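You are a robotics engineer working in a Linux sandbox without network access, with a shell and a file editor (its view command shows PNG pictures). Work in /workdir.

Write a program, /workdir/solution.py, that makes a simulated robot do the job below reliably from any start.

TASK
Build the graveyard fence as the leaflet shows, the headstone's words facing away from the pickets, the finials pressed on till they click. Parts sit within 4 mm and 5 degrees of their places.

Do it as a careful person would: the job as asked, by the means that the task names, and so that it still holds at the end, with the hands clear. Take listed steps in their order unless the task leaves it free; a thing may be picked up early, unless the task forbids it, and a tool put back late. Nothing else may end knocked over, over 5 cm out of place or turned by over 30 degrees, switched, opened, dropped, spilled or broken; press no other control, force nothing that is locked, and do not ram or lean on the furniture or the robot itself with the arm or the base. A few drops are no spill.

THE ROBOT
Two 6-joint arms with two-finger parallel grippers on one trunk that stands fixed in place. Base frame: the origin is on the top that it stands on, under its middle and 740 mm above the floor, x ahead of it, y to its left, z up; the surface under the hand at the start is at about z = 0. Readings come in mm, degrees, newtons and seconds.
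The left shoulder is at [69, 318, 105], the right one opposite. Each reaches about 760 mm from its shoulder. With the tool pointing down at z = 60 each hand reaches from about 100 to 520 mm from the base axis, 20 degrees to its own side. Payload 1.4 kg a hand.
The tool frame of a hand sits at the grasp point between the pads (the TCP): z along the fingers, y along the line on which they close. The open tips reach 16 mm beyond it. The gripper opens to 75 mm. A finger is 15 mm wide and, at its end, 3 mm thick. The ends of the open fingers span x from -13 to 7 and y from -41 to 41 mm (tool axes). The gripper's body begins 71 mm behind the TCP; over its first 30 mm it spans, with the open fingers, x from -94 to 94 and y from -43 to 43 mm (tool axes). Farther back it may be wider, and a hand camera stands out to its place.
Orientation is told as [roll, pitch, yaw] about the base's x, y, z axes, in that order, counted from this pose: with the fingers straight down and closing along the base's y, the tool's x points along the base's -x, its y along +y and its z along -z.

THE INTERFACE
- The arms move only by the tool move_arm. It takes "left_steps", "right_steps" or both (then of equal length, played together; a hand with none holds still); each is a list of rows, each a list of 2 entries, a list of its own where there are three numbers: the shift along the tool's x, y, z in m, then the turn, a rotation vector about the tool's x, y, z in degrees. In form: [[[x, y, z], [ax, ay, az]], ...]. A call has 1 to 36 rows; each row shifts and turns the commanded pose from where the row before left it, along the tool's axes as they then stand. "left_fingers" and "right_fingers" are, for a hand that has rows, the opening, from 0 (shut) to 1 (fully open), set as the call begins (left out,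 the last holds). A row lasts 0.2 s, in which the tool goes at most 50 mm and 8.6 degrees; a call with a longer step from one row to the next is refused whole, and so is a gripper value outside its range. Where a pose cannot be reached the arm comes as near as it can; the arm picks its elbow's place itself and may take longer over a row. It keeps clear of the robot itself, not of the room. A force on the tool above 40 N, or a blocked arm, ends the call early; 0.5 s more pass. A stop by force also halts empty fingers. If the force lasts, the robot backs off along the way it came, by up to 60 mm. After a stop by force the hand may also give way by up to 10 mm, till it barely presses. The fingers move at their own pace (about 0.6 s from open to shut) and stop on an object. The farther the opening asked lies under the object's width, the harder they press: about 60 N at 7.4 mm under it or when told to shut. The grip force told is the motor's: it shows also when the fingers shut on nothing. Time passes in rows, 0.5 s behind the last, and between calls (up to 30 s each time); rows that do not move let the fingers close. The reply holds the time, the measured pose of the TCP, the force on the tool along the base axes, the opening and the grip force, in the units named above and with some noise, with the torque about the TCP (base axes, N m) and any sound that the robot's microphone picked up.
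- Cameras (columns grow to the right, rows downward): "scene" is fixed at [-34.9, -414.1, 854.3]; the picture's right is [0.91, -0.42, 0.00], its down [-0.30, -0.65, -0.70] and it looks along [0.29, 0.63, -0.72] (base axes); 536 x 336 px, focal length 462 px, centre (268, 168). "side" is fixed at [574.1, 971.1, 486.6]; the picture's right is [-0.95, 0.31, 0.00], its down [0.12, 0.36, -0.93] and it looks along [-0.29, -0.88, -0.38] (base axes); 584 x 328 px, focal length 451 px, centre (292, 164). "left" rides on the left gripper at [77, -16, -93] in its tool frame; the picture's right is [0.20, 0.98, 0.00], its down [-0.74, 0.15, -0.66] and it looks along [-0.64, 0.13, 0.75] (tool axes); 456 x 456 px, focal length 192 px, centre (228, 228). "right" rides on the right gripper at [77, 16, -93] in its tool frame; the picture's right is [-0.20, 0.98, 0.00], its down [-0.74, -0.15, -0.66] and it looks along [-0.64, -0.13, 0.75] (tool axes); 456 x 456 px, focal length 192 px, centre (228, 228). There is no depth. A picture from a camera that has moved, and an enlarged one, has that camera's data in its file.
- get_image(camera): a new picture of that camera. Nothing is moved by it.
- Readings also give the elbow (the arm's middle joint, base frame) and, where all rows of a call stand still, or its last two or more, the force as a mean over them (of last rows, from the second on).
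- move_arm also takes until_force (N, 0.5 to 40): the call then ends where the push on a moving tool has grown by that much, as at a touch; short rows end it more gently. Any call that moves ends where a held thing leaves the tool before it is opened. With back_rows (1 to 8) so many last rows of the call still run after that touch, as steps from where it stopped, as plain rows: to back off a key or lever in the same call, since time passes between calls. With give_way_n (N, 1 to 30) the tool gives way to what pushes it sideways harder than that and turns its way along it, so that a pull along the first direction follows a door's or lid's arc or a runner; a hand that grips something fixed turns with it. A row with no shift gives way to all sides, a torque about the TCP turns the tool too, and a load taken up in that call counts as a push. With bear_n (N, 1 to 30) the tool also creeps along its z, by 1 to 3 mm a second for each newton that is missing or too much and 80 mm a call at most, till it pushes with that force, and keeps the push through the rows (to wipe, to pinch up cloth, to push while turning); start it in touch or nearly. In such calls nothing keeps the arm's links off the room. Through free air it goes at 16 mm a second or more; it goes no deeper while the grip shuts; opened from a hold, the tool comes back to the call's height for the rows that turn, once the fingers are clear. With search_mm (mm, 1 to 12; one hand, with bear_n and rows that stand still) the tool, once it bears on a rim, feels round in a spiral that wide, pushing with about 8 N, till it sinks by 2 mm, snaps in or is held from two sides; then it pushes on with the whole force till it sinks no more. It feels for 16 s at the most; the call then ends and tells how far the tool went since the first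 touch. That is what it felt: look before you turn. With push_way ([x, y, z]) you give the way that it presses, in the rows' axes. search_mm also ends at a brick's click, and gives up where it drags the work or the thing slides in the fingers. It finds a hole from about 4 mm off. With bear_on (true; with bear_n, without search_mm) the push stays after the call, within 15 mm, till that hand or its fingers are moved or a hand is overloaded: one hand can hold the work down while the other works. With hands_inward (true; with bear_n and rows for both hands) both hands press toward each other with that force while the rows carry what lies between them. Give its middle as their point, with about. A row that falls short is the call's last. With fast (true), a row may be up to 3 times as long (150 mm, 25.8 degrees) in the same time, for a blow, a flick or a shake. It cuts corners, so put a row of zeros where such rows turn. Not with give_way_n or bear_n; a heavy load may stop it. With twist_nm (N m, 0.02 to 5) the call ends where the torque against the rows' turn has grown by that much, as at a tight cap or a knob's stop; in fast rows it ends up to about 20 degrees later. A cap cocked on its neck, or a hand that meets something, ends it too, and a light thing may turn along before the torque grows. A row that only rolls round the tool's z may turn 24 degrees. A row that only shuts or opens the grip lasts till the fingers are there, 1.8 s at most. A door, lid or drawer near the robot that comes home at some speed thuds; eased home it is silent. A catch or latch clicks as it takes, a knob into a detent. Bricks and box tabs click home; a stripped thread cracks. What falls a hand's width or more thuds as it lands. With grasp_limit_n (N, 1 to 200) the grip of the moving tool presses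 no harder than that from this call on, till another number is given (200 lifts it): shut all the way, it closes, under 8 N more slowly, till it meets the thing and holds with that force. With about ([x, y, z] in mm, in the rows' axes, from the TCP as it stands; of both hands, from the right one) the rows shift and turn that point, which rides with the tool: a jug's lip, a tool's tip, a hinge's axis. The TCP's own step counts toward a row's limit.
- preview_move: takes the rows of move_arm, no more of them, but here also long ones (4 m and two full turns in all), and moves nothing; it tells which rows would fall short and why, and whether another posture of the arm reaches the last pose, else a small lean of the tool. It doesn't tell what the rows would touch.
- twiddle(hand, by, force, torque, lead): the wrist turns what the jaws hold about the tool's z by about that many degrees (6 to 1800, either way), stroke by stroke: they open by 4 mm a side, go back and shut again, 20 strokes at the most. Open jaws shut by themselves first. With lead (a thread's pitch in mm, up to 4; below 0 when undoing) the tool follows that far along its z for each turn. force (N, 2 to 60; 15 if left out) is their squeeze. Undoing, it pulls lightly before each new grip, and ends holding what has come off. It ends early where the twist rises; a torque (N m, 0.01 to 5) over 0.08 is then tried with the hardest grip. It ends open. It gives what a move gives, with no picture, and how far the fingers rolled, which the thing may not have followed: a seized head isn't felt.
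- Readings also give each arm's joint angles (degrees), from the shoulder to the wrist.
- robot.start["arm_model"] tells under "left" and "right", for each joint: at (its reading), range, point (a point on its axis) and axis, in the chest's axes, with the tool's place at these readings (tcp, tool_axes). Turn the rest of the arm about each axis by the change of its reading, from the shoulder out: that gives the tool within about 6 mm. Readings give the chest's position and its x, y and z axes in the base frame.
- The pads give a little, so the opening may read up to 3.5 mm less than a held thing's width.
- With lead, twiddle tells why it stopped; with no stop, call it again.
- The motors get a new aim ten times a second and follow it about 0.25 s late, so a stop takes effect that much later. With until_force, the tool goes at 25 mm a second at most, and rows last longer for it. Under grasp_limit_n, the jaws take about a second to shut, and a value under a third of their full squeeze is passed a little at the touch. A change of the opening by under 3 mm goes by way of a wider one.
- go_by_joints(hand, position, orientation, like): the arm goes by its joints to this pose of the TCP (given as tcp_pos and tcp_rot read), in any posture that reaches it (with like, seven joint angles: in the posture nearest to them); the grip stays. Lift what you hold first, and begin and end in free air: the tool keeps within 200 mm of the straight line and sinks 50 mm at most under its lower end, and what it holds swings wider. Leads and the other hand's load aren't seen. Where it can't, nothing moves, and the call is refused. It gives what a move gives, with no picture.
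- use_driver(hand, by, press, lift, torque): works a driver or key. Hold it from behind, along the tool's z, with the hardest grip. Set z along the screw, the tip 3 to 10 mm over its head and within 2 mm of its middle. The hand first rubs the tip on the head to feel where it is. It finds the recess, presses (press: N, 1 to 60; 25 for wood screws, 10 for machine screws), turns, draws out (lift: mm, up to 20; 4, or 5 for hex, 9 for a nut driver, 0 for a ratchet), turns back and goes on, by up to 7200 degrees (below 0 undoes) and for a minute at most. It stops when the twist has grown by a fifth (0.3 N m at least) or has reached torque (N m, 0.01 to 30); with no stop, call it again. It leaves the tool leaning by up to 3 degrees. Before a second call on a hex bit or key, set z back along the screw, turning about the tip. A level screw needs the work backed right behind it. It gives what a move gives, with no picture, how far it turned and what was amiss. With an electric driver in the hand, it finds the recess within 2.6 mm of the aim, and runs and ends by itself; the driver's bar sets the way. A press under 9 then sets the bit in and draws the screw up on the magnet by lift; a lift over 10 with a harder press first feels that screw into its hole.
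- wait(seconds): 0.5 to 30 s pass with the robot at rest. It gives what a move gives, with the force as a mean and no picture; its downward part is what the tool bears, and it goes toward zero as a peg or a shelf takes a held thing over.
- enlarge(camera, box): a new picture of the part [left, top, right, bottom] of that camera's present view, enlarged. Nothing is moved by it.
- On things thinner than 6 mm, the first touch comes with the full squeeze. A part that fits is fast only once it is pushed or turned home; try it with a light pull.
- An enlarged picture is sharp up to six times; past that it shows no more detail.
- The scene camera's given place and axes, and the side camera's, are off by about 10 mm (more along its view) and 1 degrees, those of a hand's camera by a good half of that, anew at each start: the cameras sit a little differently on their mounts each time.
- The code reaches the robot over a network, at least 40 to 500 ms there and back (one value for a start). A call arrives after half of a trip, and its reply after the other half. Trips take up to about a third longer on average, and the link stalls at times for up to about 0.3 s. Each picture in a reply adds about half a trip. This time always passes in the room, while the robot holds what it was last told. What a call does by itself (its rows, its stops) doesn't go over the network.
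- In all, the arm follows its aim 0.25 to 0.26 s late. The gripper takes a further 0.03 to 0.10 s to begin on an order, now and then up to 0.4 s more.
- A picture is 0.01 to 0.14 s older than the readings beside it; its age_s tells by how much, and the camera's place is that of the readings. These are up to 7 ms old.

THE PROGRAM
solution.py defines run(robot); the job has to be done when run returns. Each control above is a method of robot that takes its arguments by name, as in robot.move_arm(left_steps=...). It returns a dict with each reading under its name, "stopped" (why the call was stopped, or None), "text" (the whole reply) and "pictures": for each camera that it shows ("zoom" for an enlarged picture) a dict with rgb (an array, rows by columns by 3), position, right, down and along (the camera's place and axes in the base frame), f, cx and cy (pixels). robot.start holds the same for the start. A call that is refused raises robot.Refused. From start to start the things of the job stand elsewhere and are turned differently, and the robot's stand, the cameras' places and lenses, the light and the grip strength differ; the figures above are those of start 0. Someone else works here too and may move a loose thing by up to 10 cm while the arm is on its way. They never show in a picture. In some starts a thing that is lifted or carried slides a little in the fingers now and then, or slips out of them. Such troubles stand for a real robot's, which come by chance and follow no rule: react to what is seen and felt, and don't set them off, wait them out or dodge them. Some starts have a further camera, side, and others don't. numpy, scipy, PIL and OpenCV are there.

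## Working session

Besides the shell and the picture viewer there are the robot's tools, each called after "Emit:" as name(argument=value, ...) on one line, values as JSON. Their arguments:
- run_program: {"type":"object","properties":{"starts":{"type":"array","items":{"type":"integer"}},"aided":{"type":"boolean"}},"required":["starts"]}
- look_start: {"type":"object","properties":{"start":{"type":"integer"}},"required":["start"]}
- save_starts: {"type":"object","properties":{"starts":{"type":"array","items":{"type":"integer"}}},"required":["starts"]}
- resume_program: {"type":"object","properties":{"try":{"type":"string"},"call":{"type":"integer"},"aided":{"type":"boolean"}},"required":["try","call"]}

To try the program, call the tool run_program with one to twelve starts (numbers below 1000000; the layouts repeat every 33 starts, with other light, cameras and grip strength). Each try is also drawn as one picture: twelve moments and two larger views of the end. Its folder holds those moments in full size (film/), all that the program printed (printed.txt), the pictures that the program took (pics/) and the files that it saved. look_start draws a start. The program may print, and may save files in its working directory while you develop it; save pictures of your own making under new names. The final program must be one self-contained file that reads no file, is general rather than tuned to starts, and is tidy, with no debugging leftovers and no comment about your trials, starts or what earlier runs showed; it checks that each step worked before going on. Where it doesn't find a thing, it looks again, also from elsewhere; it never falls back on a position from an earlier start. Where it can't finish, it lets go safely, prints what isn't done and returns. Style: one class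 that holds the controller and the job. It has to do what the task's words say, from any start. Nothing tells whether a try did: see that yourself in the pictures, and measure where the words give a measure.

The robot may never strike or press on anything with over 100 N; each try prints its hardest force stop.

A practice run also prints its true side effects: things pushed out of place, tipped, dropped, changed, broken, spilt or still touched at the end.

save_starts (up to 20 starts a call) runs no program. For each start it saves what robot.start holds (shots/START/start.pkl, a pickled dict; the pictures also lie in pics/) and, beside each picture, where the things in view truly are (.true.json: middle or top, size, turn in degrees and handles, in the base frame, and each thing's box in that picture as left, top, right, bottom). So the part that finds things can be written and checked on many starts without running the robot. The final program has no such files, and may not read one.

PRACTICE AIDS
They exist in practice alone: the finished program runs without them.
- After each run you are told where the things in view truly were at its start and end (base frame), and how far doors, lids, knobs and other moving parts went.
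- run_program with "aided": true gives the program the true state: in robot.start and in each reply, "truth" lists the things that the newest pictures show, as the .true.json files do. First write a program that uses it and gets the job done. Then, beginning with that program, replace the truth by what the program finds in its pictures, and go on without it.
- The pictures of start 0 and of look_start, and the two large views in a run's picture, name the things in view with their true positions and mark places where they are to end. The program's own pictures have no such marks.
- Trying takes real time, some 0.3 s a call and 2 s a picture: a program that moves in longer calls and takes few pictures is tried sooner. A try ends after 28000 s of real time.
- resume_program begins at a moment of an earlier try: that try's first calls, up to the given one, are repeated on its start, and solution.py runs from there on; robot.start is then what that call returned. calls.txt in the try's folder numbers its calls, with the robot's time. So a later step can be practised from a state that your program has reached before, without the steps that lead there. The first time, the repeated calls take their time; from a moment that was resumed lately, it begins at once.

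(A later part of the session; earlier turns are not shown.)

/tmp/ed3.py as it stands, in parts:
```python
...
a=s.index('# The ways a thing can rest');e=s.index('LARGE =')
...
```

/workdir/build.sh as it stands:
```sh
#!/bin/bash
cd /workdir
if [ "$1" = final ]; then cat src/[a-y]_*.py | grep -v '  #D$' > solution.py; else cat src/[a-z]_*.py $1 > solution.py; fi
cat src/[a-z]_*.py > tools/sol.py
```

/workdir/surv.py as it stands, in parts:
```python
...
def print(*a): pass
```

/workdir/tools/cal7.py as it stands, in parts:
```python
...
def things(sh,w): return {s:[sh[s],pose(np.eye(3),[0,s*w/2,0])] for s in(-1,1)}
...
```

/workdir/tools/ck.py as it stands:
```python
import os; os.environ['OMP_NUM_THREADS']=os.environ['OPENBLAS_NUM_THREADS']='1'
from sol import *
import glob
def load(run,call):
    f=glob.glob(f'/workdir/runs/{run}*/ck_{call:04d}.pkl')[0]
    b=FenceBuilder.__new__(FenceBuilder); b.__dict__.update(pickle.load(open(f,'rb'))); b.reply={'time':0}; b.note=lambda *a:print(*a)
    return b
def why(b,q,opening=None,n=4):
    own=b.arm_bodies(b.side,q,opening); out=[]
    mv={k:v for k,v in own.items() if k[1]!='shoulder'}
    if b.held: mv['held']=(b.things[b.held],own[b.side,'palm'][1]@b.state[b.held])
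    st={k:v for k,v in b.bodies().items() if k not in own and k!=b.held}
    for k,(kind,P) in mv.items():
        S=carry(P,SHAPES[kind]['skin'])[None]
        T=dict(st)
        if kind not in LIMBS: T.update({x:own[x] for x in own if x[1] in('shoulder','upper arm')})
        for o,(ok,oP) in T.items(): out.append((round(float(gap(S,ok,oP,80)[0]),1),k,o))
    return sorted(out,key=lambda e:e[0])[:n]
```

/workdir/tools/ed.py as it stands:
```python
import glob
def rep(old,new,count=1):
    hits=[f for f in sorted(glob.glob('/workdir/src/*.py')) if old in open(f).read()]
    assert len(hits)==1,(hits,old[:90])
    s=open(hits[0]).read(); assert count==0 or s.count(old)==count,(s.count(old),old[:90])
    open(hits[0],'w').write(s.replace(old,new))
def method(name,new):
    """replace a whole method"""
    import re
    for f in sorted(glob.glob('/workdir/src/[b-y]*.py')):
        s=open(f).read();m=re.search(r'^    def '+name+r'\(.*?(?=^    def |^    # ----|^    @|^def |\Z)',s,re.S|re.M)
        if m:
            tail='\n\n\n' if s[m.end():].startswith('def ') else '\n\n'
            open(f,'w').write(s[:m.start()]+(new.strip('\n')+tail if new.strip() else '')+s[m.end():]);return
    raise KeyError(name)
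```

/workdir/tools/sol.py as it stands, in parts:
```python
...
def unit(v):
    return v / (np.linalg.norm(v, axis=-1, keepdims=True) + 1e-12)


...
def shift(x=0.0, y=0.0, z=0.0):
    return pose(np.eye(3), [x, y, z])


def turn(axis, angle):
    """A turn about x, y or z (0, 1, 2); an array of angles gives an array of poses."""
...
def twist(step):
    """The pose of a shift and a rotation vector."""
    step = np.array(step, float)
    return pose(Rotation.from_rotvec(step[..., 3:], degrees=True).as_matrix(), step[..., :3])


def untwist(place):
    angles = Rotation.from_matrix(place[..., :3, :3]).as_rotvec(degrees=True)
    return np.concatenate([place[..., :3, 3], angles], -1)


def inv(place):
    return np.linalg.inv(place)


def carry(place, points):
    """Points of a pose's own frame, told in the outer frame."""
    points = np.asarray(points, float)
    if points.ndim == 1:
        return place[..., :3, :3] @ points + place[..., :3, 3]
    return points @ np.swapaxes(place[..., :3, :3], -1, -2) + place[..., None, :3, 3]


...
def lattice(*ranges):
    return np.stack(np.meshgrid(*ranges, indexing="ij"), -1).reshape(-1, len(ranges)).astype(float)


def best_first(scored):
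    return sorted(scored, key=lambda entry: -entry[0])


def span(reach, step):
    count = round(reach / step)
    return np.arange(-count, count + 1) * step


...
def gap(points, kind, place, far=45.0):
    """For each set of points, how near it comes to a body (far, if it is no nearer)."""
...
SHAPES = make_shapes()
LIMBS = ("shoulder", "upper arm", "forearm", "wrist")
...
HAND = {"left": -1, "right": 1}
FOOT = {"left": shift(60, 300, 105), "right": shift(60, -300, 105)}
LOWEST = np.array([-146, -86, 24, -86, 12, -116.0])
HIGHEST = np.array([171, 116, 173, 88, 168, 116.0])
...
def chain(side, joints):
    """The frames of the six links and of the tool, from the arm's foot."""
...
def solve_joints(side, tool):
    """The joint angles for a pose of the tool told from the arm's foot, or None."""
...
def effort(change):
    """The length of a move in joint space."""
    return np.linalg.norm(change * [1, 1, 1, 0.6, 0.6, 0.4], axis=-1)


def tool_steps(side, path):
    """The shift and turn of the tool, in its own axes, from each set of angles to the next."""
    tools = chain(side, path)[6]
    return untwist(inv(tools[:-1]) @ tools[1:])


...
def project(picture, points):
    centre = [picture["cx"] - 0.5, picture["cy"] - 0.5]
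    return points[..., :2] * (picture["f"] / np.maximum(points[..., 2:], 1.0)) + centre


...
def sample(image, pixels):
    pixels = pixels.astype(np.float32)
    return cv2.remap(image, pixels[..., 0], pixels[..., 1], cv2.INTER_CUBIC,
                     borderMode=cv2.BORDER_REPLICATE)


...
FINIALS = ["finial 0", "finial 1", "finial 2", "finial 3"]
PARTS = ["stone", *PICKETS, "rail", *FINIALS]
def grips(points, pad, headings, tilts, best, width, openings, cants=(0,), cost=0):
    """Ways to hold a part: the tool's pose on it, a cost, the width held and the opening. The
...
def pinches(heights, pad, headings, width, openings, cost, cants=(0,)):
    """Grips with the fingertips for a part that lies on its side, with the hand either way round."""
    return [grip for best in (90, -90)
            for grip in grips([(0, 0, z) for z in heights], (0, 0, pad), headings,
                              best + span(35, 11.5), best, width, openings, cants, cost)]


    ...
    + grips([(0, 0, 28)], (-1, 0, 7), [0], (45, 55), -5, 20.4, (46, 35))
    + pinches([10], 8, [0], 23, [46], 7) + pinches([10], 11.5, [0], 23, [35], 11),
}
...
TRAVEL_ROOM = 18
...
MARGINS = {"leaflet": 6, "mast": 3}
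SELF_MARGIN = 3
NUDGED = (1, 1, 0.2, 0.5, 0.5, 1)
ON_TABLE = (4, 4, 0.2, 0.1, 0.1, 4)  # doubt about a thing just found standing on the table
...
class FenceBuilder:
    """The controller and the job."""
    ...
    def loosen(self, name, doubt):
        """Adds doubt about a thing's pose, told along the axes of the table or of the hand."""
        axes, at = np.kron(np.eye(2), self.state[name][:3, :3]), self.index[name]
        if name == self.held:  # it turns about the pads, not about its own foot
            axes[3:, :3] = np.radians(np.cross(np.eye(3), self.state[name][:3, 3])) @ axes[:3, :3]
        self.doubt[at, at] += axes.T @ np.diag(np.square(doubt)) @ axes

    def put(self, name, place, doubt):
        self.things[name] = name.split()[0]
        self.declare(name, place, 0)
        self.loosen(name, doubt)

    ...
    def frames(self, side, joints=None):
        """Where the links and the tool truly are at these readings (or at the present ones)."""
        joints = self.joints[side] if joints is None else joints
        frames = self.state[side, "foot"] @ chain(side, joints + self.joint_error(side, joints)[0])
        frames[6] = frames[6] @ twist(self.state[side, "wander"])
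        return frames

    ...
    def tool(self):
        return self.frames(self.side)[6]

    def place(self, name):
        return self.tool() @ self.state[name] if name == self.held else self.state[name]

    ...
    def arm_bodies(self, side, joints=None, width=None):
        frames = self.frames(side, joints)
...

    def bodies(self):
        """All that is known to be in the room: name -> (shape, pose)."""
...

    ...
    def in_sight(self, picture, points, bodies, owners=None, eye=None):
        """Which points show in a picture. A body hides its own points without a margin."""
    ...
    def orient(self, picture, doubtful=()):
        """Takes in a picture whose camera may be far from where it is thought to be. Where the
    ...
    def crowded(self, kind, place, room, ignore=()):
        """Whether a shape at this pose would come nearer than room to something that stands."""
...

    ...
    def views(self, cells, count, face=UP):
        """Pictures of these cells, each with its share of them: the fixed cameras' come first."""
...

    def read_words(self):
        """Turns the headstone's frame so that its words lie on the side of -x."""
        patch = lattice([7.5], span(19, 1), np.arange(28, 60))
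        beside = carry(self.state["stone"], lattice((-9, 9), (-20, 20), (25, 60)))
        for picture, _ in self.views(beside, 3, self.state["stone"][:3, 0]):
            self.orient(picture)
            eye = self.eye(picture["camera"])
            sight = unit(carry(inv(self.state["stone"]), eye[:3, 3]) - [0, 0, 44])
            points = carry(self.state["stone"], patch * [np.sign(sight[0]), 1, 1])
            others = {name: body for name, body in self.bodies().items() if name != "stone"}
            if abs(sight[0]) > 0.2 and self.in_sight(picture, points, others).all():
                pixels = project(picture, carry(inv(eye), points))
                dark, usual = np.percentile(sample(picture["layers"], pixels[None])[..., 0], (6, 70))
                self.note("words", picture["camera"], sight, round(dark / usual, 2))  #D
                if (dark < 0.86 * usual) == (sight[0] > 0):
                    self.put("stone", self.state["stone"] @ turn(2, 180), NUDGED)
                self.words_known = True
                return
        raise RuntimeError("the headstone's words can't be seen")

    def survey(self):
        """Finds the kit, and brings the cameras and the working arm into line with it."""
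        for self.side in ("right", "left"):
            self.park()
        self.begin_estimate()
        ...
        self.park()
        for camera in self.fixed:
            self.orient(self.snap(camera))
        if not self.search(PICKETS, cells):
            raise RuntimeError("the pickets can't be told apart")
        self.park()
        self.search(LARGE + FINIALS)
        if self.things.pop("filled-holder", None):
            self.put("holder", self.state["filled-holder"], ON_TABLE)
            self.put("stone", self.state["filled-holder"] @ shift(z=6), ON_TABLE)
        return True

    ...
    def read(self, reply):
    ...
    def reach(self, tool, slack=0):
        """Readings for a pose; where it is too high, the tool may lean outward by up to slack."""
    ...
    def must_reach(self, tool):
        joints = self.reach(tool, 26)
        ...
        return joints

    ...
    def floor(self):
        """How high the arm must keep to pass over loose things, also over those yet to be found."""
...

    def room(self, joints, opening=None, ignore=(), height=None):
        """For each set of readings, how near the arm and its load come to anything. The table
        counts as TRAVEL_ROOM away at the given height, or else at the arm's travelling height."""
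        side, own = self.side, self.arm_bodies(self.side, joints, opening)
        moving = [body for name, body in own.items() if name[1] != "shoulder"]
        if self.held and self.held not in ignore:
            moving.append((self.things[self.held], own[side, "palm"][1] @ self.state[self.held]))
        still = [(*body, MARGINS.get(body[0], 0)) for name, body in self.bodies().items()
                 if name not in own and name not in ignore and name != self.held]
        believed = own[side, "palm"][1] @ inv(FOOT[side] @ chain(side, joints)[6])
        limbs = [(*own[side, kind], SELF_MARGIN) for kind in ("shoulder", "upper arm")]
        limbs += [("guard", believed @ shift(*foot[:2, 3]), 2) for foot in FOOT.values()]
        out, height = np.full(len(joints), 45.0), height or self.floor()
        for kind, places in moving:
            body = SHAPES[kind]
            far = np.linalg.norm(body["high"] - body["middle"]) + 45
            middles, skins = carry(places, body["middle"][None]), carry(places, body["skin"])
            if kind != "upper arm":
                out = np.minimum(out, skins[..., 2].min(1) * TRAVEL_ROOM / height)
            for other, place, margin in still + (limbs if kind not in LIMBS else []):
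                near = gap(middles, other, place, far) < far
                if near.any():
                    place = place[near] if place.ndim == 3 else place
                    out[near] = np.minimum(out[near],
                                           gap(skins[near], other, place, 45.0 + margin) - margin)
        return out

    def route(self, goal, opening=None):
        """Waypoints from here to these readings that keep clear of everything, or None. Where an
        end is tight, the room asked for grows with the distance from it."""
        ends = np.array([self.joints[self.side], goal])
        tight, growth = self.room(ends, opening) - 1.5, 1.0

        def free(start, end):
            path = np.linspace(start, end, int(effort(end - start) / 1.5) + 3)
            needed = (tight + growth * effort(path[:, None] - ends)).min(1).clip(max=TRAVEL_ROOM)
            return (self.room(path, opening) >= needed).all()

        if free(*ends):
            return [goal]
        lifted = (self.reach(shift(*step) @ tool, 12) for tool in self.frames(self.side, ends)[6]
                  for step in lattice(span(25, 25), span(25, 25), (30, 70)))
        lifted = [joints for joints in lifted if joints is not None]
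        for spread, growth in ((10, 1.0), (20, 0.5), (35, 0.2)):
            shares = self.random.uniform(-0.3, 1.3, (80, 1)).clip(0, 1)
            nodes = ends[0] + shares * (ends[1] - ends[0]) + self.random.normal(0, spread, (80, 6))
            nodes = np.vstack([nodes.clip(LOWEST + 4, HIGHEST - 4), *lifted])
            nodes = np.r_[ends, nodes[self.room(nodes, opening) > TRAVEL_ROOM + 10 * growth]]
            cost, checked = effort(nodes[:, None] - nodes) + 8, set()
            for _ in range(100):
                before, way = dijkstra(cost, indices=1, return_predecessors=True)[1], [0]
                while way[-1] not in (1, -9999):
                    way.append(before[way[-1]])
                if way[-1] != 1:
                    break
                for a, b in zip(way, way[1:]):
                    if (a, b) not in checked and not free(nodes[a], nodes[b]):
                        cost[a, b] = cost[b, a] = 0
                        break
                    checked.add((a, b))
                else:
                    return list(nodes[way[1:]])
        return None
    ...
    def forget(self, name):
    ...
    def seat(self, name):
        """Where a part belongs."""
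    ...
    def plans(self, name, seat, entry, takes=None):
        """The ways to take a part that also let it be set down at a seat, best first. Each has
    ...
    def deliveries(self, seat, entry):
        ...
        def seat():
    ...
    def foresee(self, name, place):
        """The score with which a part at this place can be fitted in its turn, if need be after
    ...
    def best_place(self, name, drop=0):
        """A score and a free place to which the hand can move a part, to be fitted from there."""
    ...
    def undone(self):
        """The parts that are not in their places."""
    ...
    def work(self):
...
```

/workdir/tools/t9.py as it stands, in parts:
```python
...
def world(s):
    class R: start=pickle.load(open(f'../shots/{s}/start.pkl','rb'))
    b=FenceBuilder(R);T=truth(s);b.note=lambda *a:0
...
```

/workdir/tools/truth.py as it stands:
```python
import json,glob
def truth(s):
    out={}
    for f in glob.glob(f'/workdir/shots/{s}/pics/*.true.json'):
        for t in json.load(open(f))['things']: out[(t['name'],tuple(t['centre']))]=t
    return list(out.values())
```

```bash
cd /workdir && cat > /tmp/e5.py <<'E'
from ed import *
rep('''            self.put("holder", self.state["filled-holder"], ON_TABLE)
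            self.put("stone", self.state["filled-holder"] @ shift(z=6), ON_TABLE)''','''            self.put("holder", self.state["filled-holder"], NUDGED)
            self.put("stone", self.state["filled-holder"] @ shift(z=6), NUDGED)''')
method('read_words','''
    def read_words(self):
        """Turns the headstone's frame so that its words lie on the side of -x."""
        patch = lattice([7.5], span(19, 1), np.arange(28, 60))
        beside = carry(self.state["stone"], lattice((-9, 9), (-28, 28), (20, 60)))
        for picture, _ in self.views(beside, 3, self.state["stone"][:3, 0]):
            self.loosen("stone", NUDGED)
            share = self.orient(picture).get("stone", [0])[0]
            sight = unit(carry(inv(self.state["stone"]), picture["eye"][:3, 3]) - [0, 0, 44])
            points = carry(self.state["stone"], patch * [np.sign(sight[0]), 1, 1])
            others = {name: body for name, body in self.bodies().items() if name != "stone"}
            if share > 0.6 and abs(sight[0]) > 0.2 and self.in_sight(picture, points, others).all():
                pixels = project(picture, carry(inv(picture["eye"]), points))[None]
                dark, usual = np.percentile(sample(picture["layers"], pixels)[..., 0], (6, 70))
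                lettered, blank = dark < 0.8 * usual, dark > 0.9 * usual
                self.note("words", picture["camera"], sight, round(dark / usual, 2))  #D
                if lettered or blank:
                    if lettered == (sight[0] > 0):
                        self.put("stone", self.state["stone"] @ turn(2, 180), NUDGED)
                    self.words_known = True
                    return
        self.forget("stone")
        raise RuntimeError("the headstone's words can't be seen")
''')
E
tools/py /tmp/e5.py; ./build.sh; cat tools/t10.py; cat > tools/t14.py <<'E'
from ck import *
E=[]
for d in sorted(glob.glob('../runs/0[12][5-8,1]_*')):
    f=sorted(glob.glob(d+'/ck_*.pkl'))
    if len(f)<8: continue
    b=load(d.split('/')[-1],int(f[-1][-8:-4]))
    if ('left','wander') not in b.state: continue
    q=np.array([5,-15,95,80,90,30.]); tr=b.frames('left',q)[6]
    # true foot from the base, whose true pose is known
    by=min((120,170,220,320),key=lambda y:abs(y-300-(inv(b.state['base'])@b.state['left','foot'])[1,3]*-1))
    t=inv(FOOT['left'])@shift(256,by)@inv(b.state['base'])@tr
    E.append(solve_joints('left',t)-q)
E=np.array(E);print(len(E),E.mean(0),E.std(0),E.min(0),E.max(0))
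E
tools/py t14.py
```

```text
from t9 import *
for s in map(int,sys.argv[1:]):
    b=world(s);t0=time.time();o=f"{s}"
    for n in FINIALS+['rail']:
        f=b.foresee(n,b.state[n]);o+=f" {f:.0f}"
        if f<EASY[b.things[n]]-7:
            def take(name,pl):
                global o
                sc,g,col=pl[0];ok=[b.route(p[2][0],p[1]['opening']) is not None for p in pl[:2]]
                o+=f"({b.state[n][:2,3].round()} {b.side[0]} s{sc:.0f} room {b.room(np.array(col),g['opening'],(n,),1).min():.0f} cant {untwist(g['cant'])[3]:.0f} tilt {np.degrees(np.arcsin(-g['pose'][2,0])):.0f} route {sum(ok)}"
            def sd(place):
                global o
                b.state[n]=place;o+=f" ->{place[:2,3].round()})"
            b.take=take;b.lift=lambda:0;b.set_down=sd;b.change_hand=lambda s:setattr(b,'side',s)
            try:b.relocate(n)
            except RuntimeError as e:o+=f" !!{e}"
    print(o.replace('  ',' ').replace('. ',' '),f"{time.time()-t0:.0f}s",flush=True)
30 [ 0.1  0.1  0.1  0.2  0.2 -0.2] [0.9 2.1 1.1 1.8 1.4 1.5] [-1.7 -5.2 -2.4 -4.1 -3.3 -3.3] [2.1 4.7 2.9 4.2 2.9 2.9]
```

```bash
cd /workdir && cat > tools/t17.py <<'E'
"""offline: whole job with ideal sensing, random joint errors"""
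from t9 import *
import sol
sol.print=lambda *a:0
def trial(s,seed):
    rng=np.random.default_rng([s,seed]); b=world(s)
    if not all(n in b.things for n in PARTS): b=world(s+33)
    log=[]; low=[]
    for side in HAND:
        b.state[side,'zero']=rng.normal(0,1.3,6)*[1,2,1.2,1.9,1.5,1.6]; b.state[side,'sag']=np.zeros(6)
        b.joints[side]=b.command[side]=b.parking[side]
    if 'leaflet 0' in b.things: b.state['leaflet 0']=shift(*rng.normal([-8,5],6))@b.state['leaflet 0']
    if seed%2:   # someone moves a loose thing
        n=str(rng.choice(['rail','rail']+FINIALS))
        for _ in range(200):
            P=shift(*(unit(rng.normal(size=2))*rng.uniform(40,100)))@b.state[n]
            if P[0,3]>20 and not b.crowded(b.things[n],P,8,(n,)): b.state[n]=P; log.append(f'mv {n}{P[:2,3].round()}'); break
    b.calibrated=set(HAND); b.words_known=True
    def note(*a):
        if a[0]=='MISHAP': log.append('!'+str(a[1]))
        if a[0]==' RELOCATE': log.append(f'R {a[1]} {a[2][0]}{a[3]}')
        if a[0]==' plans' and a[2] and a[2][0][0]<-12: log.append(f'{a[1]}:{a[2][0][0]}')
    b.note=note; b.checkpoint=lambda n:0
    def go(q,opening=None):
        b.joints[b.side]=b.command[b.side]=np.array(q)
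        if opening: b.width[b.side]=opening
    b.play=lambda path,opening=None: go(path[-1],opening)
    b.glide=lambda way,pace=0,opening=None: go(way[-1],opening)
    b.shake=lambda q,*a: go(q)
    b.allowed=lambda p:True; b.look=b.confirm=b.inspect=lambda *a:{}
    def cg(): b.width[b.side]=b.grip['width']
    b.check_grip=cg
    def lower(seat,h,c):
        b.must_reach(shift(z=h)@seat@inv(b.state[b.held])); go(b.must_reach(shift(z=max(h,0))@seat@inv(b.state[b.held]))); return max(h,0)
    b.lower=lower; b.press=lambda s:b.clicked.add(b.held); b.back_off=lambda:0
    t0=time.time(); b.work(); u=b.undone()
    import builtins; builtins.print(s,seed,'FAIL' if u else 'ok',u or '',b.state['left','zero'].round().astype(int)[1:4],'; '.join(dict.fromkeys(log))[:230],f'{time.time()-t0:.0f}s',flush=True)
for seed in map(int,sys.argv[1].split(',')):
    for s in (map(int,sys.argv[2:]) if sys.argv[2:] else range(33)):
        try: trial(s,seed)
        except FileNotFoundError: print(s,'no data')
E
(tools/py t17.py 0,3 > /tmp/o0.txt 2>&1 &); (tools/py t17.py 1,2 > /tmp/o1.txt 2>&1 &) ; sleep 240; cat /tmp/o0.txt /tmp/o1.txt | cut -c1-200
```

```text
0 0 ok  [0 1 0] R finial 2 l14 23s
1 0 ok  [ 2  1 -3] R finial 1 l14 22s
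2 0 ok  [-1 -1 -6]  15s
3 0 ok  [-7  1 -1] R rail l1 17s
4 0 ok  [0 3 2]  23s
5 0 ok  [-3  0  1] R finial 2 l18; R finial 3 l18 31s
6 0 ok  [ 5 -4  0] R finial 0 r-4 25s
7 0 ok  [ 1  0 -2] R finial 2 l13 25s
8 0 ok  [-3 -2 -1] R finial 2 l18 29s
9 0 ok  [ 1 -3  2]  11s
0 1 ok  [-3 -1 -3] mv rail[391. 332.]; R finial 2 l6 29s
1 1 ok  [3 0 1] mv rail[362. 398.] 17s
2 1 ok  [-5  1  5] mv finial 0[ 358. -216.] 10s
3 1 ok  [-1 -3  2] mv finial 1[140. -28.] 12s
4 1 ok  [1 0 1] mv rail[432. 220.] 27s
5 1 ok  [-3 -2  2] mv rail[351. 395.]; R finial 2 l18; R finial 3 l18 30s
6 1 ok  [ 0  1 -3] mv rail[189. 534.]; R finial 0 l1 23s
7 1 ok  [-6 -1 -2] mv rail[370. 109.]; R finial 2 l13 25s
8 1 ok  [-1  3  1] mv rail[316. 243.]; R rail l1 30s
9 1 ok  [-4  1  4] mv finial 3[ 111. -174.] 11s
10 1 ok  [0 3 1] mv finial 2[174. 202.] 18s
```

```bash
cd /workdir && sleep 560; pgrep -f t17.py | wc -l; cat /tmp/o0.txt /tmp/o1.txt | wc -l; cat /tmp/o0.txt /tmp/o1.txt | grep -E 'FAIL|!|:-|Error|no data' | cut -c1-280
```

```text
2
96
    raise RuntimeError(f"there is no way to set {self.held} down")
RuntimeError: there is no way to set stone down
    except (RuntimeError, self.robot.Refused) as mishap:
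AttributeError: type object 'R' has no attribute 'Refused'
```

```bash
cd /workdir && grep -B2 Traceback /tmp/o0.txt /tmp/o1.txt | head -4 | cut -c1-150; tail -1 /tmp/o0.txt | cut -c1-100; tail -1 /tmp/o1.txt | cut -c1-100; sed -i "s/    class R: start=pickle.load(open(f'..\/shots\/{s}\/start.pkl','rb'))/    class R: start=pickle.load(open(f'..\/shots\/{s}\/start.pkl','rb')); Refused=KeyboardInterrupt/" tools/t9.py; grep -n Refused tools/t9.py
```

```text
/tmp/o0.txt-12 0 ok  [3 1 2]  15s
/tmp/o0.txt-13 0 ok  [-8  1  0]  29s
/tmp/o0.txt:Traceback (most recent call last):
--
AttributeError: type object 'R' has no attribute 'Refused'
22 2 ok  [ 2 -1  4]  12s
5:    class R: start=pickle.load(open(f'../shots/{s}/start.pkl','rb')); Refused=KeyboardInterrupt
```

```bash
cd /workdir && ( (tools/py t17.py 0 $(seq 14 32); tools/py t17.py 3) > /tmp/o0.txt 2>&1 &) ; sleep 230; (tools/py t17.py 4,5,6,7 14 17 18 20 23 > /tmp/o2.txt 2>&1 &); sleep 330; cat /tmp/o[012].txt | wc -l; cat /tmp/o[012].txt | grep -E 'FAIL|!|:-|Error|no data' | cut -c1-280
```

```text
112
14 0 ok  [-3 -2 -7] R finial 1 l12; !there is no way to set stone down; rail:-19 57s
23 0 FAIL ['finial 2'] [ 1  0 -6] R finial 3 l-8; !there is no way to set stone down; rail:-13; !no hand can get at finial 2 107s
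    raise RuntimeError(f"no hand can get at {name}")
RuntimeError: no hand can get at finial 3
    except (RuntimeError, self.robot.Refused) as mishap:
AttributeError: type object 'R' has no attribute 'Refused'
```

```bash
cd /workdir && cat /tmp/o[012].txt | grep -E '^23 ' | cut -c1-200; (tools/py t17.py 2 $(seq 23 32) > /tmp/o1b.txt 2>&1 &); cat > tools/t14.py <<'E'
from t9 import *
s,seed=23,0
rng=np.random.default_rng([s,seed]); b=world(s)
for side in HAND:
    b.state[side,'zero']=rng.normal(0,1.3,6)*[1,2,1.2,1.9,1.5,1.6]; b.state[side,'sag']=np.zeros(6)
    b.joints[side]=b.command[side]=b.parking[side]; print(b.state[side,'zero'])
for n in FINIALS+['rail']:
    o=f"{n} {b.state[n][:2,3].round()} f={b.foresee(n,b.state[n]):.0f}"
    for b.side in HAND:
        pl=b.plans(n,shift(330,-30),20)
        if pl:
            sc,g,col=pl[0];o+=f" | {b.side[0]} s{sc:.0f} room {b.room(np.array(col),g['opening'],(n,),1).min():.0f} cant {untwist(g['cant'])[3]:.0f} tilt {np.degrees(np.arcsin(-g['pose'][2,0])):.0f} op {g['opening']} {col[-1].round()}"
    b.side='left';print(o)
E
tools/py t14.py
```

```text
23 0 FAIL ['finial 2'] [ 1  0 -6] R finial 3 l-8; !there is no way to set stone down; rail:-13; !no hand can get at finial 2 107s
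23 1 ok  [-1  0  2] mv rail[379. 370.]; R finial 2 l11; R finial 3 l11 45s
23 4 ok  [-1 -1  0] R finial 2 r8; R finial 3 l6 43s
[ 0.7  0.6 -0.1 -5.7  0.8 -4.4]
[ 1.2  1.6  1.3  2.   0.6 -1.1]
finial 0 [252.  30.] f=20 | l s24 room 32 cant 0 tilt 26 op 46 [ 54.   3. 127.  29.  89.   5.] | r s22 room 42 cant 0 tilt 26 op 46 [ 60.  13. 113.  24.  94.  10.]
finial 1 [111.  11.] f=20 | l s24 room 17 cant 0 tilt 26 op 46 [ 79.  -5. 135.  29.  90.   5.] | r s22 room 14 cant 0 tilt 26 op 46 [ 79.  -1. 129.  21.  87.  -4.]
finial 2 [ 27. 166.] f=-inf
finial 3 [158. 343.] f=-inf | l s-10 room 3 cant -16 tilt 0 op 39 [-15. -16. 144.  66. 103.  38.] | r s-13 room 3 cant 0 tilt 55 op 46 [ 75.  55.  55.  14.  64. -18.]
rail [391. 299.] f=-12 | l s13 room 45 cant 0 tilt 0 op 58 [  7.  19. 106.  60.  89. -64.]
```

View /workdir/shots/23/pics/000_scene.png

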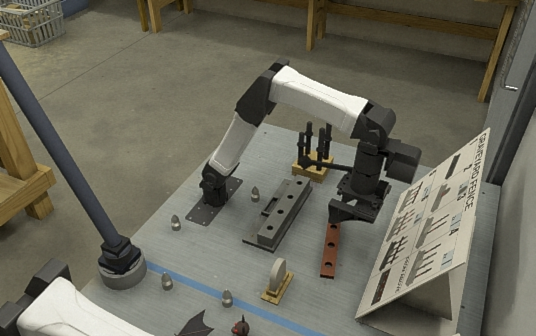

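```bash
cd /workdir && cat >> tools/t14.py <<'E'
n='finial 2'
def why2(q,op):
    side=b.side; own=b.arm_bodies(side,q,op); out=[]
    T={k:(*v,MARGINS.get(v[0],0)) for k,v in b.bodies().items() if k not in own and k!=n}
    bel=own[side,'palm'][1]@inv(FOOT[side]@chain(side,q)[6])
    for k,(kind,P) in own.items():
        if kind=='shoulder': continue
        S=carry(P,SHAPES[kind]['skin'])[None]; U=dict(T)
        if kind not in LIMBS:
            U.update({x:(*own[side,x],SELF_MARGIN) for x in ('shoulder','upper arm')}); U.update({'guard'+s_:('guard',bel@shift(*f[:2,3]),2) for s_,f in FOOT.items()})
        for o,(ok,oP,m) in U.items(): out.append((round(float(gap(S,ok,oP,80)[0]-m),1),kind,o))
    return sorted(out,key=lambda e:e[0])[:2]
for b.side in HAND:
    R=[]
    for tilt,cant,h in product(range(-30,61,10),(-24,-16,-8,0,8,16,24),range(0,360,15)):
        g=grips([(0,0,16)],(0,0,7),[h],[tilt],20,23,[37],[cant])[0]; tool=b.state[n]@g['pose']@g['cant']
        col=[b.reach(shift(z=z)@tool,sl) for z,sl in ((0,0),(19,2),(38,10),(55,18))]
        if any(c is None for c in col): continue
        r=b.room(np.array(col),37,(n,),4); R.append((r.min(),tilt,cant,h,col[r.argmin()],r))
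    R=best_first(R)
    for r in R[:4]+[x for x in R if abs(x[2])<17][:3]+[x for x in R if x[2]==0][:1]: print(b.side,r[1:4],r[5],r[4].round(),why2(r[4],37))
E
tools/py t14.py | tail -16 | sed -E 's/ +/ /g'
```

```text
left (0, 24, 165) [-2.7 -2.5 2.3 10.9] [ 94. -1. 134. 69. 72. -41.] [(-2.0, 'finger+', 'guardleft'), (-1.0, 'finger-', 'guardleft')]
left (10, 24, 165) [-3.4 -0.7 2.2 10.8] [ 88. -8. 138. 67. 66. -48.] [(-2.0, 'camera', 'guardleft'), (-2.0, 'finger-', 'guardleft')]
left (0, 16, 165) [-3.5 -3.2 1.1 9.7] [ 99. -7. 137. 66. 77. -34.] [(-3.0, 'finger+', 'guardleft'), (-2.0, 'finger-', 'guardleft')]
left (-30, -16, 180) [-4.4 -3.9 4. -1.8] [122. 15. 126. 74. 105. 5.] [(-4.0, 'finger-', 'guardleft'), (0.0, 'finger+', 'guardleft')]
left (0, 16, 165) [-3.5 -3.2 1.1 9.7] [ 99. -7. 137. 66. 77. -34.] [(-3.0, 'finger+', 'guardleft'), (-2.0, 'finger-', 'guardleft')]
left (-30, -16, 180) [-4.4 -3.9 4. -1.8] [122. 15. 126. 74. 105. 5.] [(-4.0, 'finger-', 'guardleft'), (0.0, 'finger+', 'guardleft')]
left (-20, -16, 180) [-5.6 -5.3 1.7 1.8] [122. 5. 132. 68. 105. 6.] [(-5.0, 'finger-', 'guardleft'), (-2.0, 'finger+', 'guardleft')]
left (-30, 0, 255) [-8.2 -6.4 3.2 14.1] [ 76. 9. 132. 71. 75. 31.] [(-8.0, 'finger+', 'guardleft'), (28.0, 'wrist', 'finial 1')]
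right (40, 16, 15) [-0.4 4.3 12.1 14.3] [103. 29. 94. 24. 123. 29.] [(-1.0, 'finger-', 'guardleft'), (1.0, 'finger+', 'guardleft')]
right (30, 24, 15) [-0.5 1.4 10.5 17.7] [103. 41. 72. 49. 125. 35.] [(0.0, 'finger+', 'guardleft'), (0.0, 'finger-', 'guardleft')]
right (40, 0, 0) [-0.7 5.1 15.6 23.3] [ 99. 25. 100. 19. 115. 36.] [(-1.0, 'finger+', 'guardleft'), (0.0, 'finger-', 'guardleft')]
right (40, -24, 345) [-1.3 3.1 12.1 14.8] [ 94. 17. 116. -3. 102. 40.] [(-2.0, 'finger-', 'guardleft'), (0.0, 'finger+', 'guardleft')]
right (40, 16, 15) [-0.4 4.3 12.1 14.3] [103. 29. 94. 24. 123. 29.] [(-1.0, 'finger-', 'guardleft'), (1.0, 'finger+', 'guardleft')]
right (40, 0, 0) [-0.7 5.1 15.6 23.3] [ 99. 25. 100. 19. 115. 36.] [(-1.0, 'finger+', 'guardleft'), (0.0, 'finger-', 'guardleft')]
right (30, 16, 15) [-2. 3.1 13.3 22.5] [101. 35. 80. 40. 118. 29.] [(-2.0, 'finger-', 'guardleft'), (1.0, 'finger+', 'guardleft')]
right (40, 0, 0) [-0.7 5.1 15.6 23.3] [ 99. 25. 100. 19. 115. 36.] [(-1.0, 'finger+', 'guardleft'), (0.0, 'finger-', 'guardleft')]
```

```bash
cd /workdir && cat /tmp/o[012].txt /tmp/o1b.txt | wc -l; cat /tmp/o[02].txt /tmp/o1b.txt | grep -E 'FAIL|!|:-|Error|no data' | cut -c1-240; pgrep -f t17.py | wc -l
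```

```text
115
14 0 ok  [-3 -2 -7] R finial 1 l12; !there is no way to set stone down; rail:-19 57s
23 0 FAIL ['finial 2'] [ 1  0 -6] R finial 3 l-8; !there is no way to set stone down; rail:-13; !no hand can get at finial 2 107s
17 5 FAIL ['stone', 'tall 0', 'tall 1', 'short 0', 'short 1', 'rail', 'finial 0', 'finial 1', 'finial 2', 'finial 3'] [ 2 -1  0] mv rail[158. 274.]; R rail l0; !there is no way to set rail down 179s
6
```

```bash
cd /workdir && python3 - <<'E'
s=open('tools/t17.py').read()
s=s.replace("        if a[0]=='MISHAP': log.append('!'+str(a[1]))","""        if a[0]=='MISHAP':
            log.append('!'+str(a[1]))
            if os.environ.get('STOP'):
                pickle.dump({k:v for k,v in b.__dict__.items() if not callable(v) and k not in('robot','reply')},open(f'/tmp/stop_{s}_{seed}.pkl','wb')); sys.exit()""")
open('tools/t17.py','w').write(s)
s=open('tools/ck.py').read()
s=s[:s.index('def why')]+'''def why(b,q,op=None,ign=(),n=2):
    side=b.side; own=b.arm_bodies(side,q,op); out=[]
    T={k:(*v,MARGINS.get(v[0],0)) for k,v in b.bodies().items() if k not in own and k not in ign and k!=b.held}
    bel=own[side,'palm'][1]@inv(FOOT[side]@chain(side,q)[6]); mv=list(own.values())
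    if b.held: mv.append((b.things[b.held],own[side,'palm'][1]@b.state[b.held]))
    for kind,P in mv:
        if kind=='shoulder': continue
        S=carry(P,SHAPES[kind]['skin'])[None]; U=dict(T)
        if kind!='upper arm' and not ign: out.append((round(float(S[...,2].min()*TRAVEL_ROOM/b.floor())),kind,'floor'))
        if kind not in LIMBS:
            U.update({x:(*own[side,x],SELF_MARGIN) for x in ('shoulder','upper arm')}); U.update({'guard'+s_:('guard',bel@shift(*f[:2,3]),0) for s_,f in FOOT.items()})
        for o,(ok,oP,m) in U.items(): out.append((round(float(gap(S,ok,oP,80.)[0]-m)),kind,o))
    return sorted(out,key=lambda e:e[0])[:n]
def stop(s,seed):
    b=FenceBuilder.__new__(FenceBuilder); b.__dict__.update(pickle.load(open(f'/tmp/stop_{s}_{seed}.pkl','rb'))); b.reply={'time':0}; b.note=lambda *a:0
    return b
'''
open('tools/ck.py','w').write(s)
E
STOP=1 tools/py t17.py 5 17; STOP=1 tools/py t17.py 0 14; cat > tools/t14.py <<'E'
from ck import *
for s,seed in ((17,5),(14,0)):
    b=stop(s,seed); q=b.joints['left']; print(b.held,q.round(),untwist(b.place(b.held)).round(),why(b,q,n=4))
    seat,entry=(b.seat(b.held),13.5) if b.held=='stone' else (b.best_place('rail')[1],20)
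    for sc,spin,col in b.deliveries(seat,entry)[:2]:
        print('  goal',round(sc),col[0].round(),why(b,col[0],n=3),[b.route(col[0]) is not None for _ in range(5)])
    for z in (15,30,50,70,100):
        j=b.reach(shift(z=z)@b.tool(),26); print('   up',z,j is not None and why(b,j))
E
tools/py t14.py | sed -E 's/ +/ /g'
```

```text
rail [-52. -27. 137. 70. 90. 43.] [158. 274. 57. -0. -0. 180.] [(14, 'rail', 'upper arm'), (16, 'rail', 'floor'), (17, 'finger+', 'floor'), (17, 'finger-', 'floor')]
 goal 10 [ 33. 18. 97. 64. 90. -60.] [(12, 'rail', 'floor'), (13, 'finger+', 'floor'), (13, 'finger-', 'floor')] [False, False, False, False, False]
 goal 10 [-18. 18. 97. 64. 90. 70.] [(12, 'rail', 'floor'), (13, 'finger+', 'floor'), (13, 'finger-', 'floor')] [False, False, False, False, False]
 up 15 [(7, 'rail', 'upper arm'), (21, 'finger+', 'floor')]
 up 30 [(8, 'rail', 'upper arm'), (24, 'rail', 'guardleft')]
 up 50 [(10, 'rail', 'upper arm'), (24, 'rail', 'guardleft')]
 up 70 [(15, 'rail', 'upper arm'), (27, 'rail', 'guardleft')]
 up 100 [(20, 'rail', 'upper arm'), (30, 'rail', 'shoulder')]
stone [ 39. 20. 88. 84. 91. -53.] [330. 115. 63. 0. 0. 0.] [(18, 'stone', 'floor'), (30, 'finger+', 'floor'), (30, 'finger-', 'floor'), (44, 'stone', 'holder')]
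 goal 2 [ 7. -23. 132. 84. 91. -85.] [(14, 'stone', 'floor'), (14, 'stone', 'base'), (25, 'finger+', 'floor')] [False, False, False, False, False]
 up 15 [(22, 'stone', 'floor'), (34, 'finger+', 'floor')]
 up 30 [(26, 'stone', 'floor'), (38, 'finger-', 'floor')]
 up 50 [(31, 'stone', 'floor'), (44, 'finger+', 'floor')]
 up 70 [(37, 'stone', 'floor'), (49, 'finger-', 'floor')]
 up 100 [(45, 'stone', 'floor'), (58, 'finger-', 'floor')]
```

```bash
cd /workdir && cat > /tmp/e6.py <<'E'
from ed import *
method('route','''
    def route(self, goal, opening=None):
        """Waypoints from here to these readings that keep clear of everything, or None. Where an
        end is tight, the room asked for grows with the distance from it; each new try asks less."""
        ends = np.array([self.joints[self.side], goal])
        tight, most, growth = self.room(ends, opening) - 1.5, TRAVEL_ROOM, 1.0

        def spare(path):
            needed = (tight.clip(max=most) + growth * effort(path[:, None] - ends)).min(1)
            return self.room(path, opening) - needed.clip(max=TRAVEL_ROOM)

        def free(start, end):
            return spare(np.linspace(start, end, int(effort(end - start) / 1.5) + 3)).min() >= 0

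        if free(*ends):
            return [goal]
        lifted = (self.reach(shift(*step) @ tool, 24) for tool in self.frames(self.side, ends)[6]
                  for step in lattice(span(25, 25), span(25, 25), (30, 70, 110)))
        lifted = [joints for joints in lifted if joints is not None]
        for spread, most, growth in ((10, 18, 1.0), (20, 12, 0.5), (35, 8, 0.2), (20, 3, 0.12)):
            shares = self.random.uniform(-0.3, 1.3, (80, 1)).clip(0, 1)
            nodes = ends[0] + shares * (ends[1] - ends[0]) + self.random.normal(0, spread, (80, 6))
            nodes = np.vstack([nodes.clip(LOWEST + 4, HIGHEST - 4), *lifted])
            way = shortest_way(np.r_[ends, nodes[spare(nodes) > 10 * growth]], free)
            if way:
                return way
        return None
''')
rep('''def tool_steps(side, path):''','''def shortest_way(nodes, free):
    """The sets of angles that lead from the first to the second by moves that are free, or None."""
    cost, checked = effort(nodes[:, None] - nodes) + 8, set()
    for _ in range(150):
        before, way = dijkstra(cost, indices=1, return_predecessors=True)[1], [0]
        while before[way[-1]] >= 0:
            way.append(before[way[-1]])
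        if way[-1] != 1:
            break
        for a, b in zip(way, way[1:]):
            if (a, b) not in checked and not free(nodes[a], nodes[b]):
                cost[a, b] = cost[b, a] = 0
                break
            checked.add((a, b))
        else:
            return list(nodes[way[1:]])
    return None


def tool_steps(side, path):''')
rep('''believed @ shift(*foot[:2, 3]), 2) for foot''','''believed @ shift(*foot[:2, 3]), 0) for foot''')
rep('''    + pinches([10], 8, [0], 23, [46], 7)''','''    + grips([(0, 0, 14)], (0, 0, 12), [0], (30, 40, 50), 20, 23, [34], cost=8)
    + pinches([10], 8, [0], 23, [46], 7)''')
E
tools/py /tmp/e6.py; ./build.sh; time tools/py t14.py | grep goal | sed -E 's/ +/ /g'; cat /tmp/o[02].txt /tmp/o1b.txt | grep -E 'FAIL|!|:-|Error|no data' | cut -c1-240 | tail -n +4; pgrep -f t17.py | wc -l
```

```text
 goal 10 [ 33. 18. 97. 64. 90. -60.] [(12, 'rail', 'floor'), (13, 'finger+', 'floor'), (13, 'finger-', 'floor')] [False, False, False, False, False]
 goal 10 [-18. 18. 97. 64. 90. 70.] [(12, 'rail', 'floor'), (13, 'finger+', 'floor'), (13, 'finger-', 'floor')] [False, False, False, True, False]
 goal 2 [ 7. -23. 132. 84. 91. -85.] [(14, 'stone', 'floor'), (14, 'stone', 'base'), (25, 'finger+', 'floor')] [True, True, True, True, True]
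5 3 FAIL ['finial 3'] [1 0 1] mv finial 3[ 45. 188.]; R finial 2 l18; !no hand can get at finial 3 192s
17 5 FAIL ['stone', 'tall 0', 'tall 1', 'short 0', 'short 1', 'rail', 'finial 0', 'finial 1', 'finial 2', 'finial 3'] [ 2 -1  0] mv rail[158. 274.]; R rail l0; !there is no way to set rail down 179s
20 5 FAIL ['finial 1'] [0 3 0] mv finial 1[ 78. 229.]; !no hand can get at finial 1 173s
23 2 FAIL ['finial 3'] [-3 -4 -2] R finial 2 r8; !no hand can get at finial 3 219s
4
real	4m0.110s
user	2m1.878s
sys	0m0.362s
```

```bash
cd /workdir && pkill -f t17.py; sleep 1; pkill -f t17.py; cat > /tmp/e7.py <<'E'
from ed import *
rep('''        lifted = (self.reach(shift(*step) @ tool, 24) for tool in self.frames(self.side, ends)[6]
                  for step in lattice(span(25, 25), span(25, 25), (30, 70, 110)))
''','''        here, there = self.frames(self.side, ends)[6]
        line = here @ twist(np.linspace(0, untwist(inv(here) @ there), 5))
        lifted = (self.reach(shift(*step) @ tool, 24) for tool in line
                  for step in lattice(span(25, 25), span(25, 25), (30, 70, 110)))
''')
rep('''    """The sets of angles that lead from the first to the second by moves that are free, or None."""
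    cost, checked = effort(nodes[:, None] - nodes) + 8, set()
    for _ in range(150):
        before''','''    """The sets of angles that lead from the first to the second by moves that are free, or None.
    The more moves prove blocked, the more the short ones are preferred."""
    length, checked = effort(nodes[:, None] - nodes), set()
    for blocked in range(150):
        cost = np.where(length > 0, 8 + length + blocked * length ** 2 / 600, 0)
        before''')
rep('''                cost[a, b] = cost[b, a] = 0
''','''                length[a, b] = length[b, a] = 0
''')
E
tools/py /tmp/e7.py; ./build.sh; sed -i 's/b.route(col\[0\]) is not None/len(b.route(col[0]) or ())/' tools/t14.py; time tools/py t14.py | grep goal | sed -E 's/ +/ /g'
sed -i "s/if P\[0,3\]>20 and not/if P[0,3]>20 and gap(carry(P,SHAPES[b.things[n]]['skin'])[None],'guard',shift(60,300))[0]>8 and not/" tools/t17.py
STOP=1 tools/py t17.py 2 23;  STOP=1 tools/py t17.py 0 23
```

```text
 goal 10 [ 33. 18. 97. 64. 90. -60.] [(12, 'rail', 'floor'), (13, 'finger+', 'floor'), (13, 'finger-', 'floor')] [9, 4, 5, 6, 5]
 goal 10 [-18. 18. 97. 64. 90. 70.] [(12, 'rail', 'floor'), (13, 'finger+', 'floor'), (13, 'finger-', 'floor')] [0, 0, 0, 0, 7]
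 goal 2 [ 7. -23. 132. 84. 91. -85.] [(14, 'stone', 'floor'), (14, 'stone', 'base'), (25, 'finger+', 'floor')] [3, 3, 3, 3, 3]
23 0 ok  [ 1  0 -6] R finial 2 r-15; R finial 3 l-5; rail:-13 51s
real	1m27.306s
user	1m26.688s
sys	0m0.200s
```

```bash
cd /workdir && ls && wc -l src/*.py && cat build.sh && ls runs | tail -5
```

```text
build.sh
drop.py
exp.py
pics
runs
shots
solution.py
src
src_bak1
src_bak2
start0
surv.py
tools
v
   469 src/a_model.py
   422 src/b_state.py
   330 src/c_find.py
   232 src/d_move.py
   461 src/e_job.py
    41 src/z_debug.py
  1955 total
#!/bin/bash
cd /workdir
if [ "$1" = final ]; then cat src/[a-y]_*.py | grep -v '  #D$' > solution.py; else cat src/[a-z]_*.py $1 > solution.py; fi
cat src/[a-z]_*.py > tools/sol.py
021_start160
021_start161
021_start162
021_start163
021_start164
```

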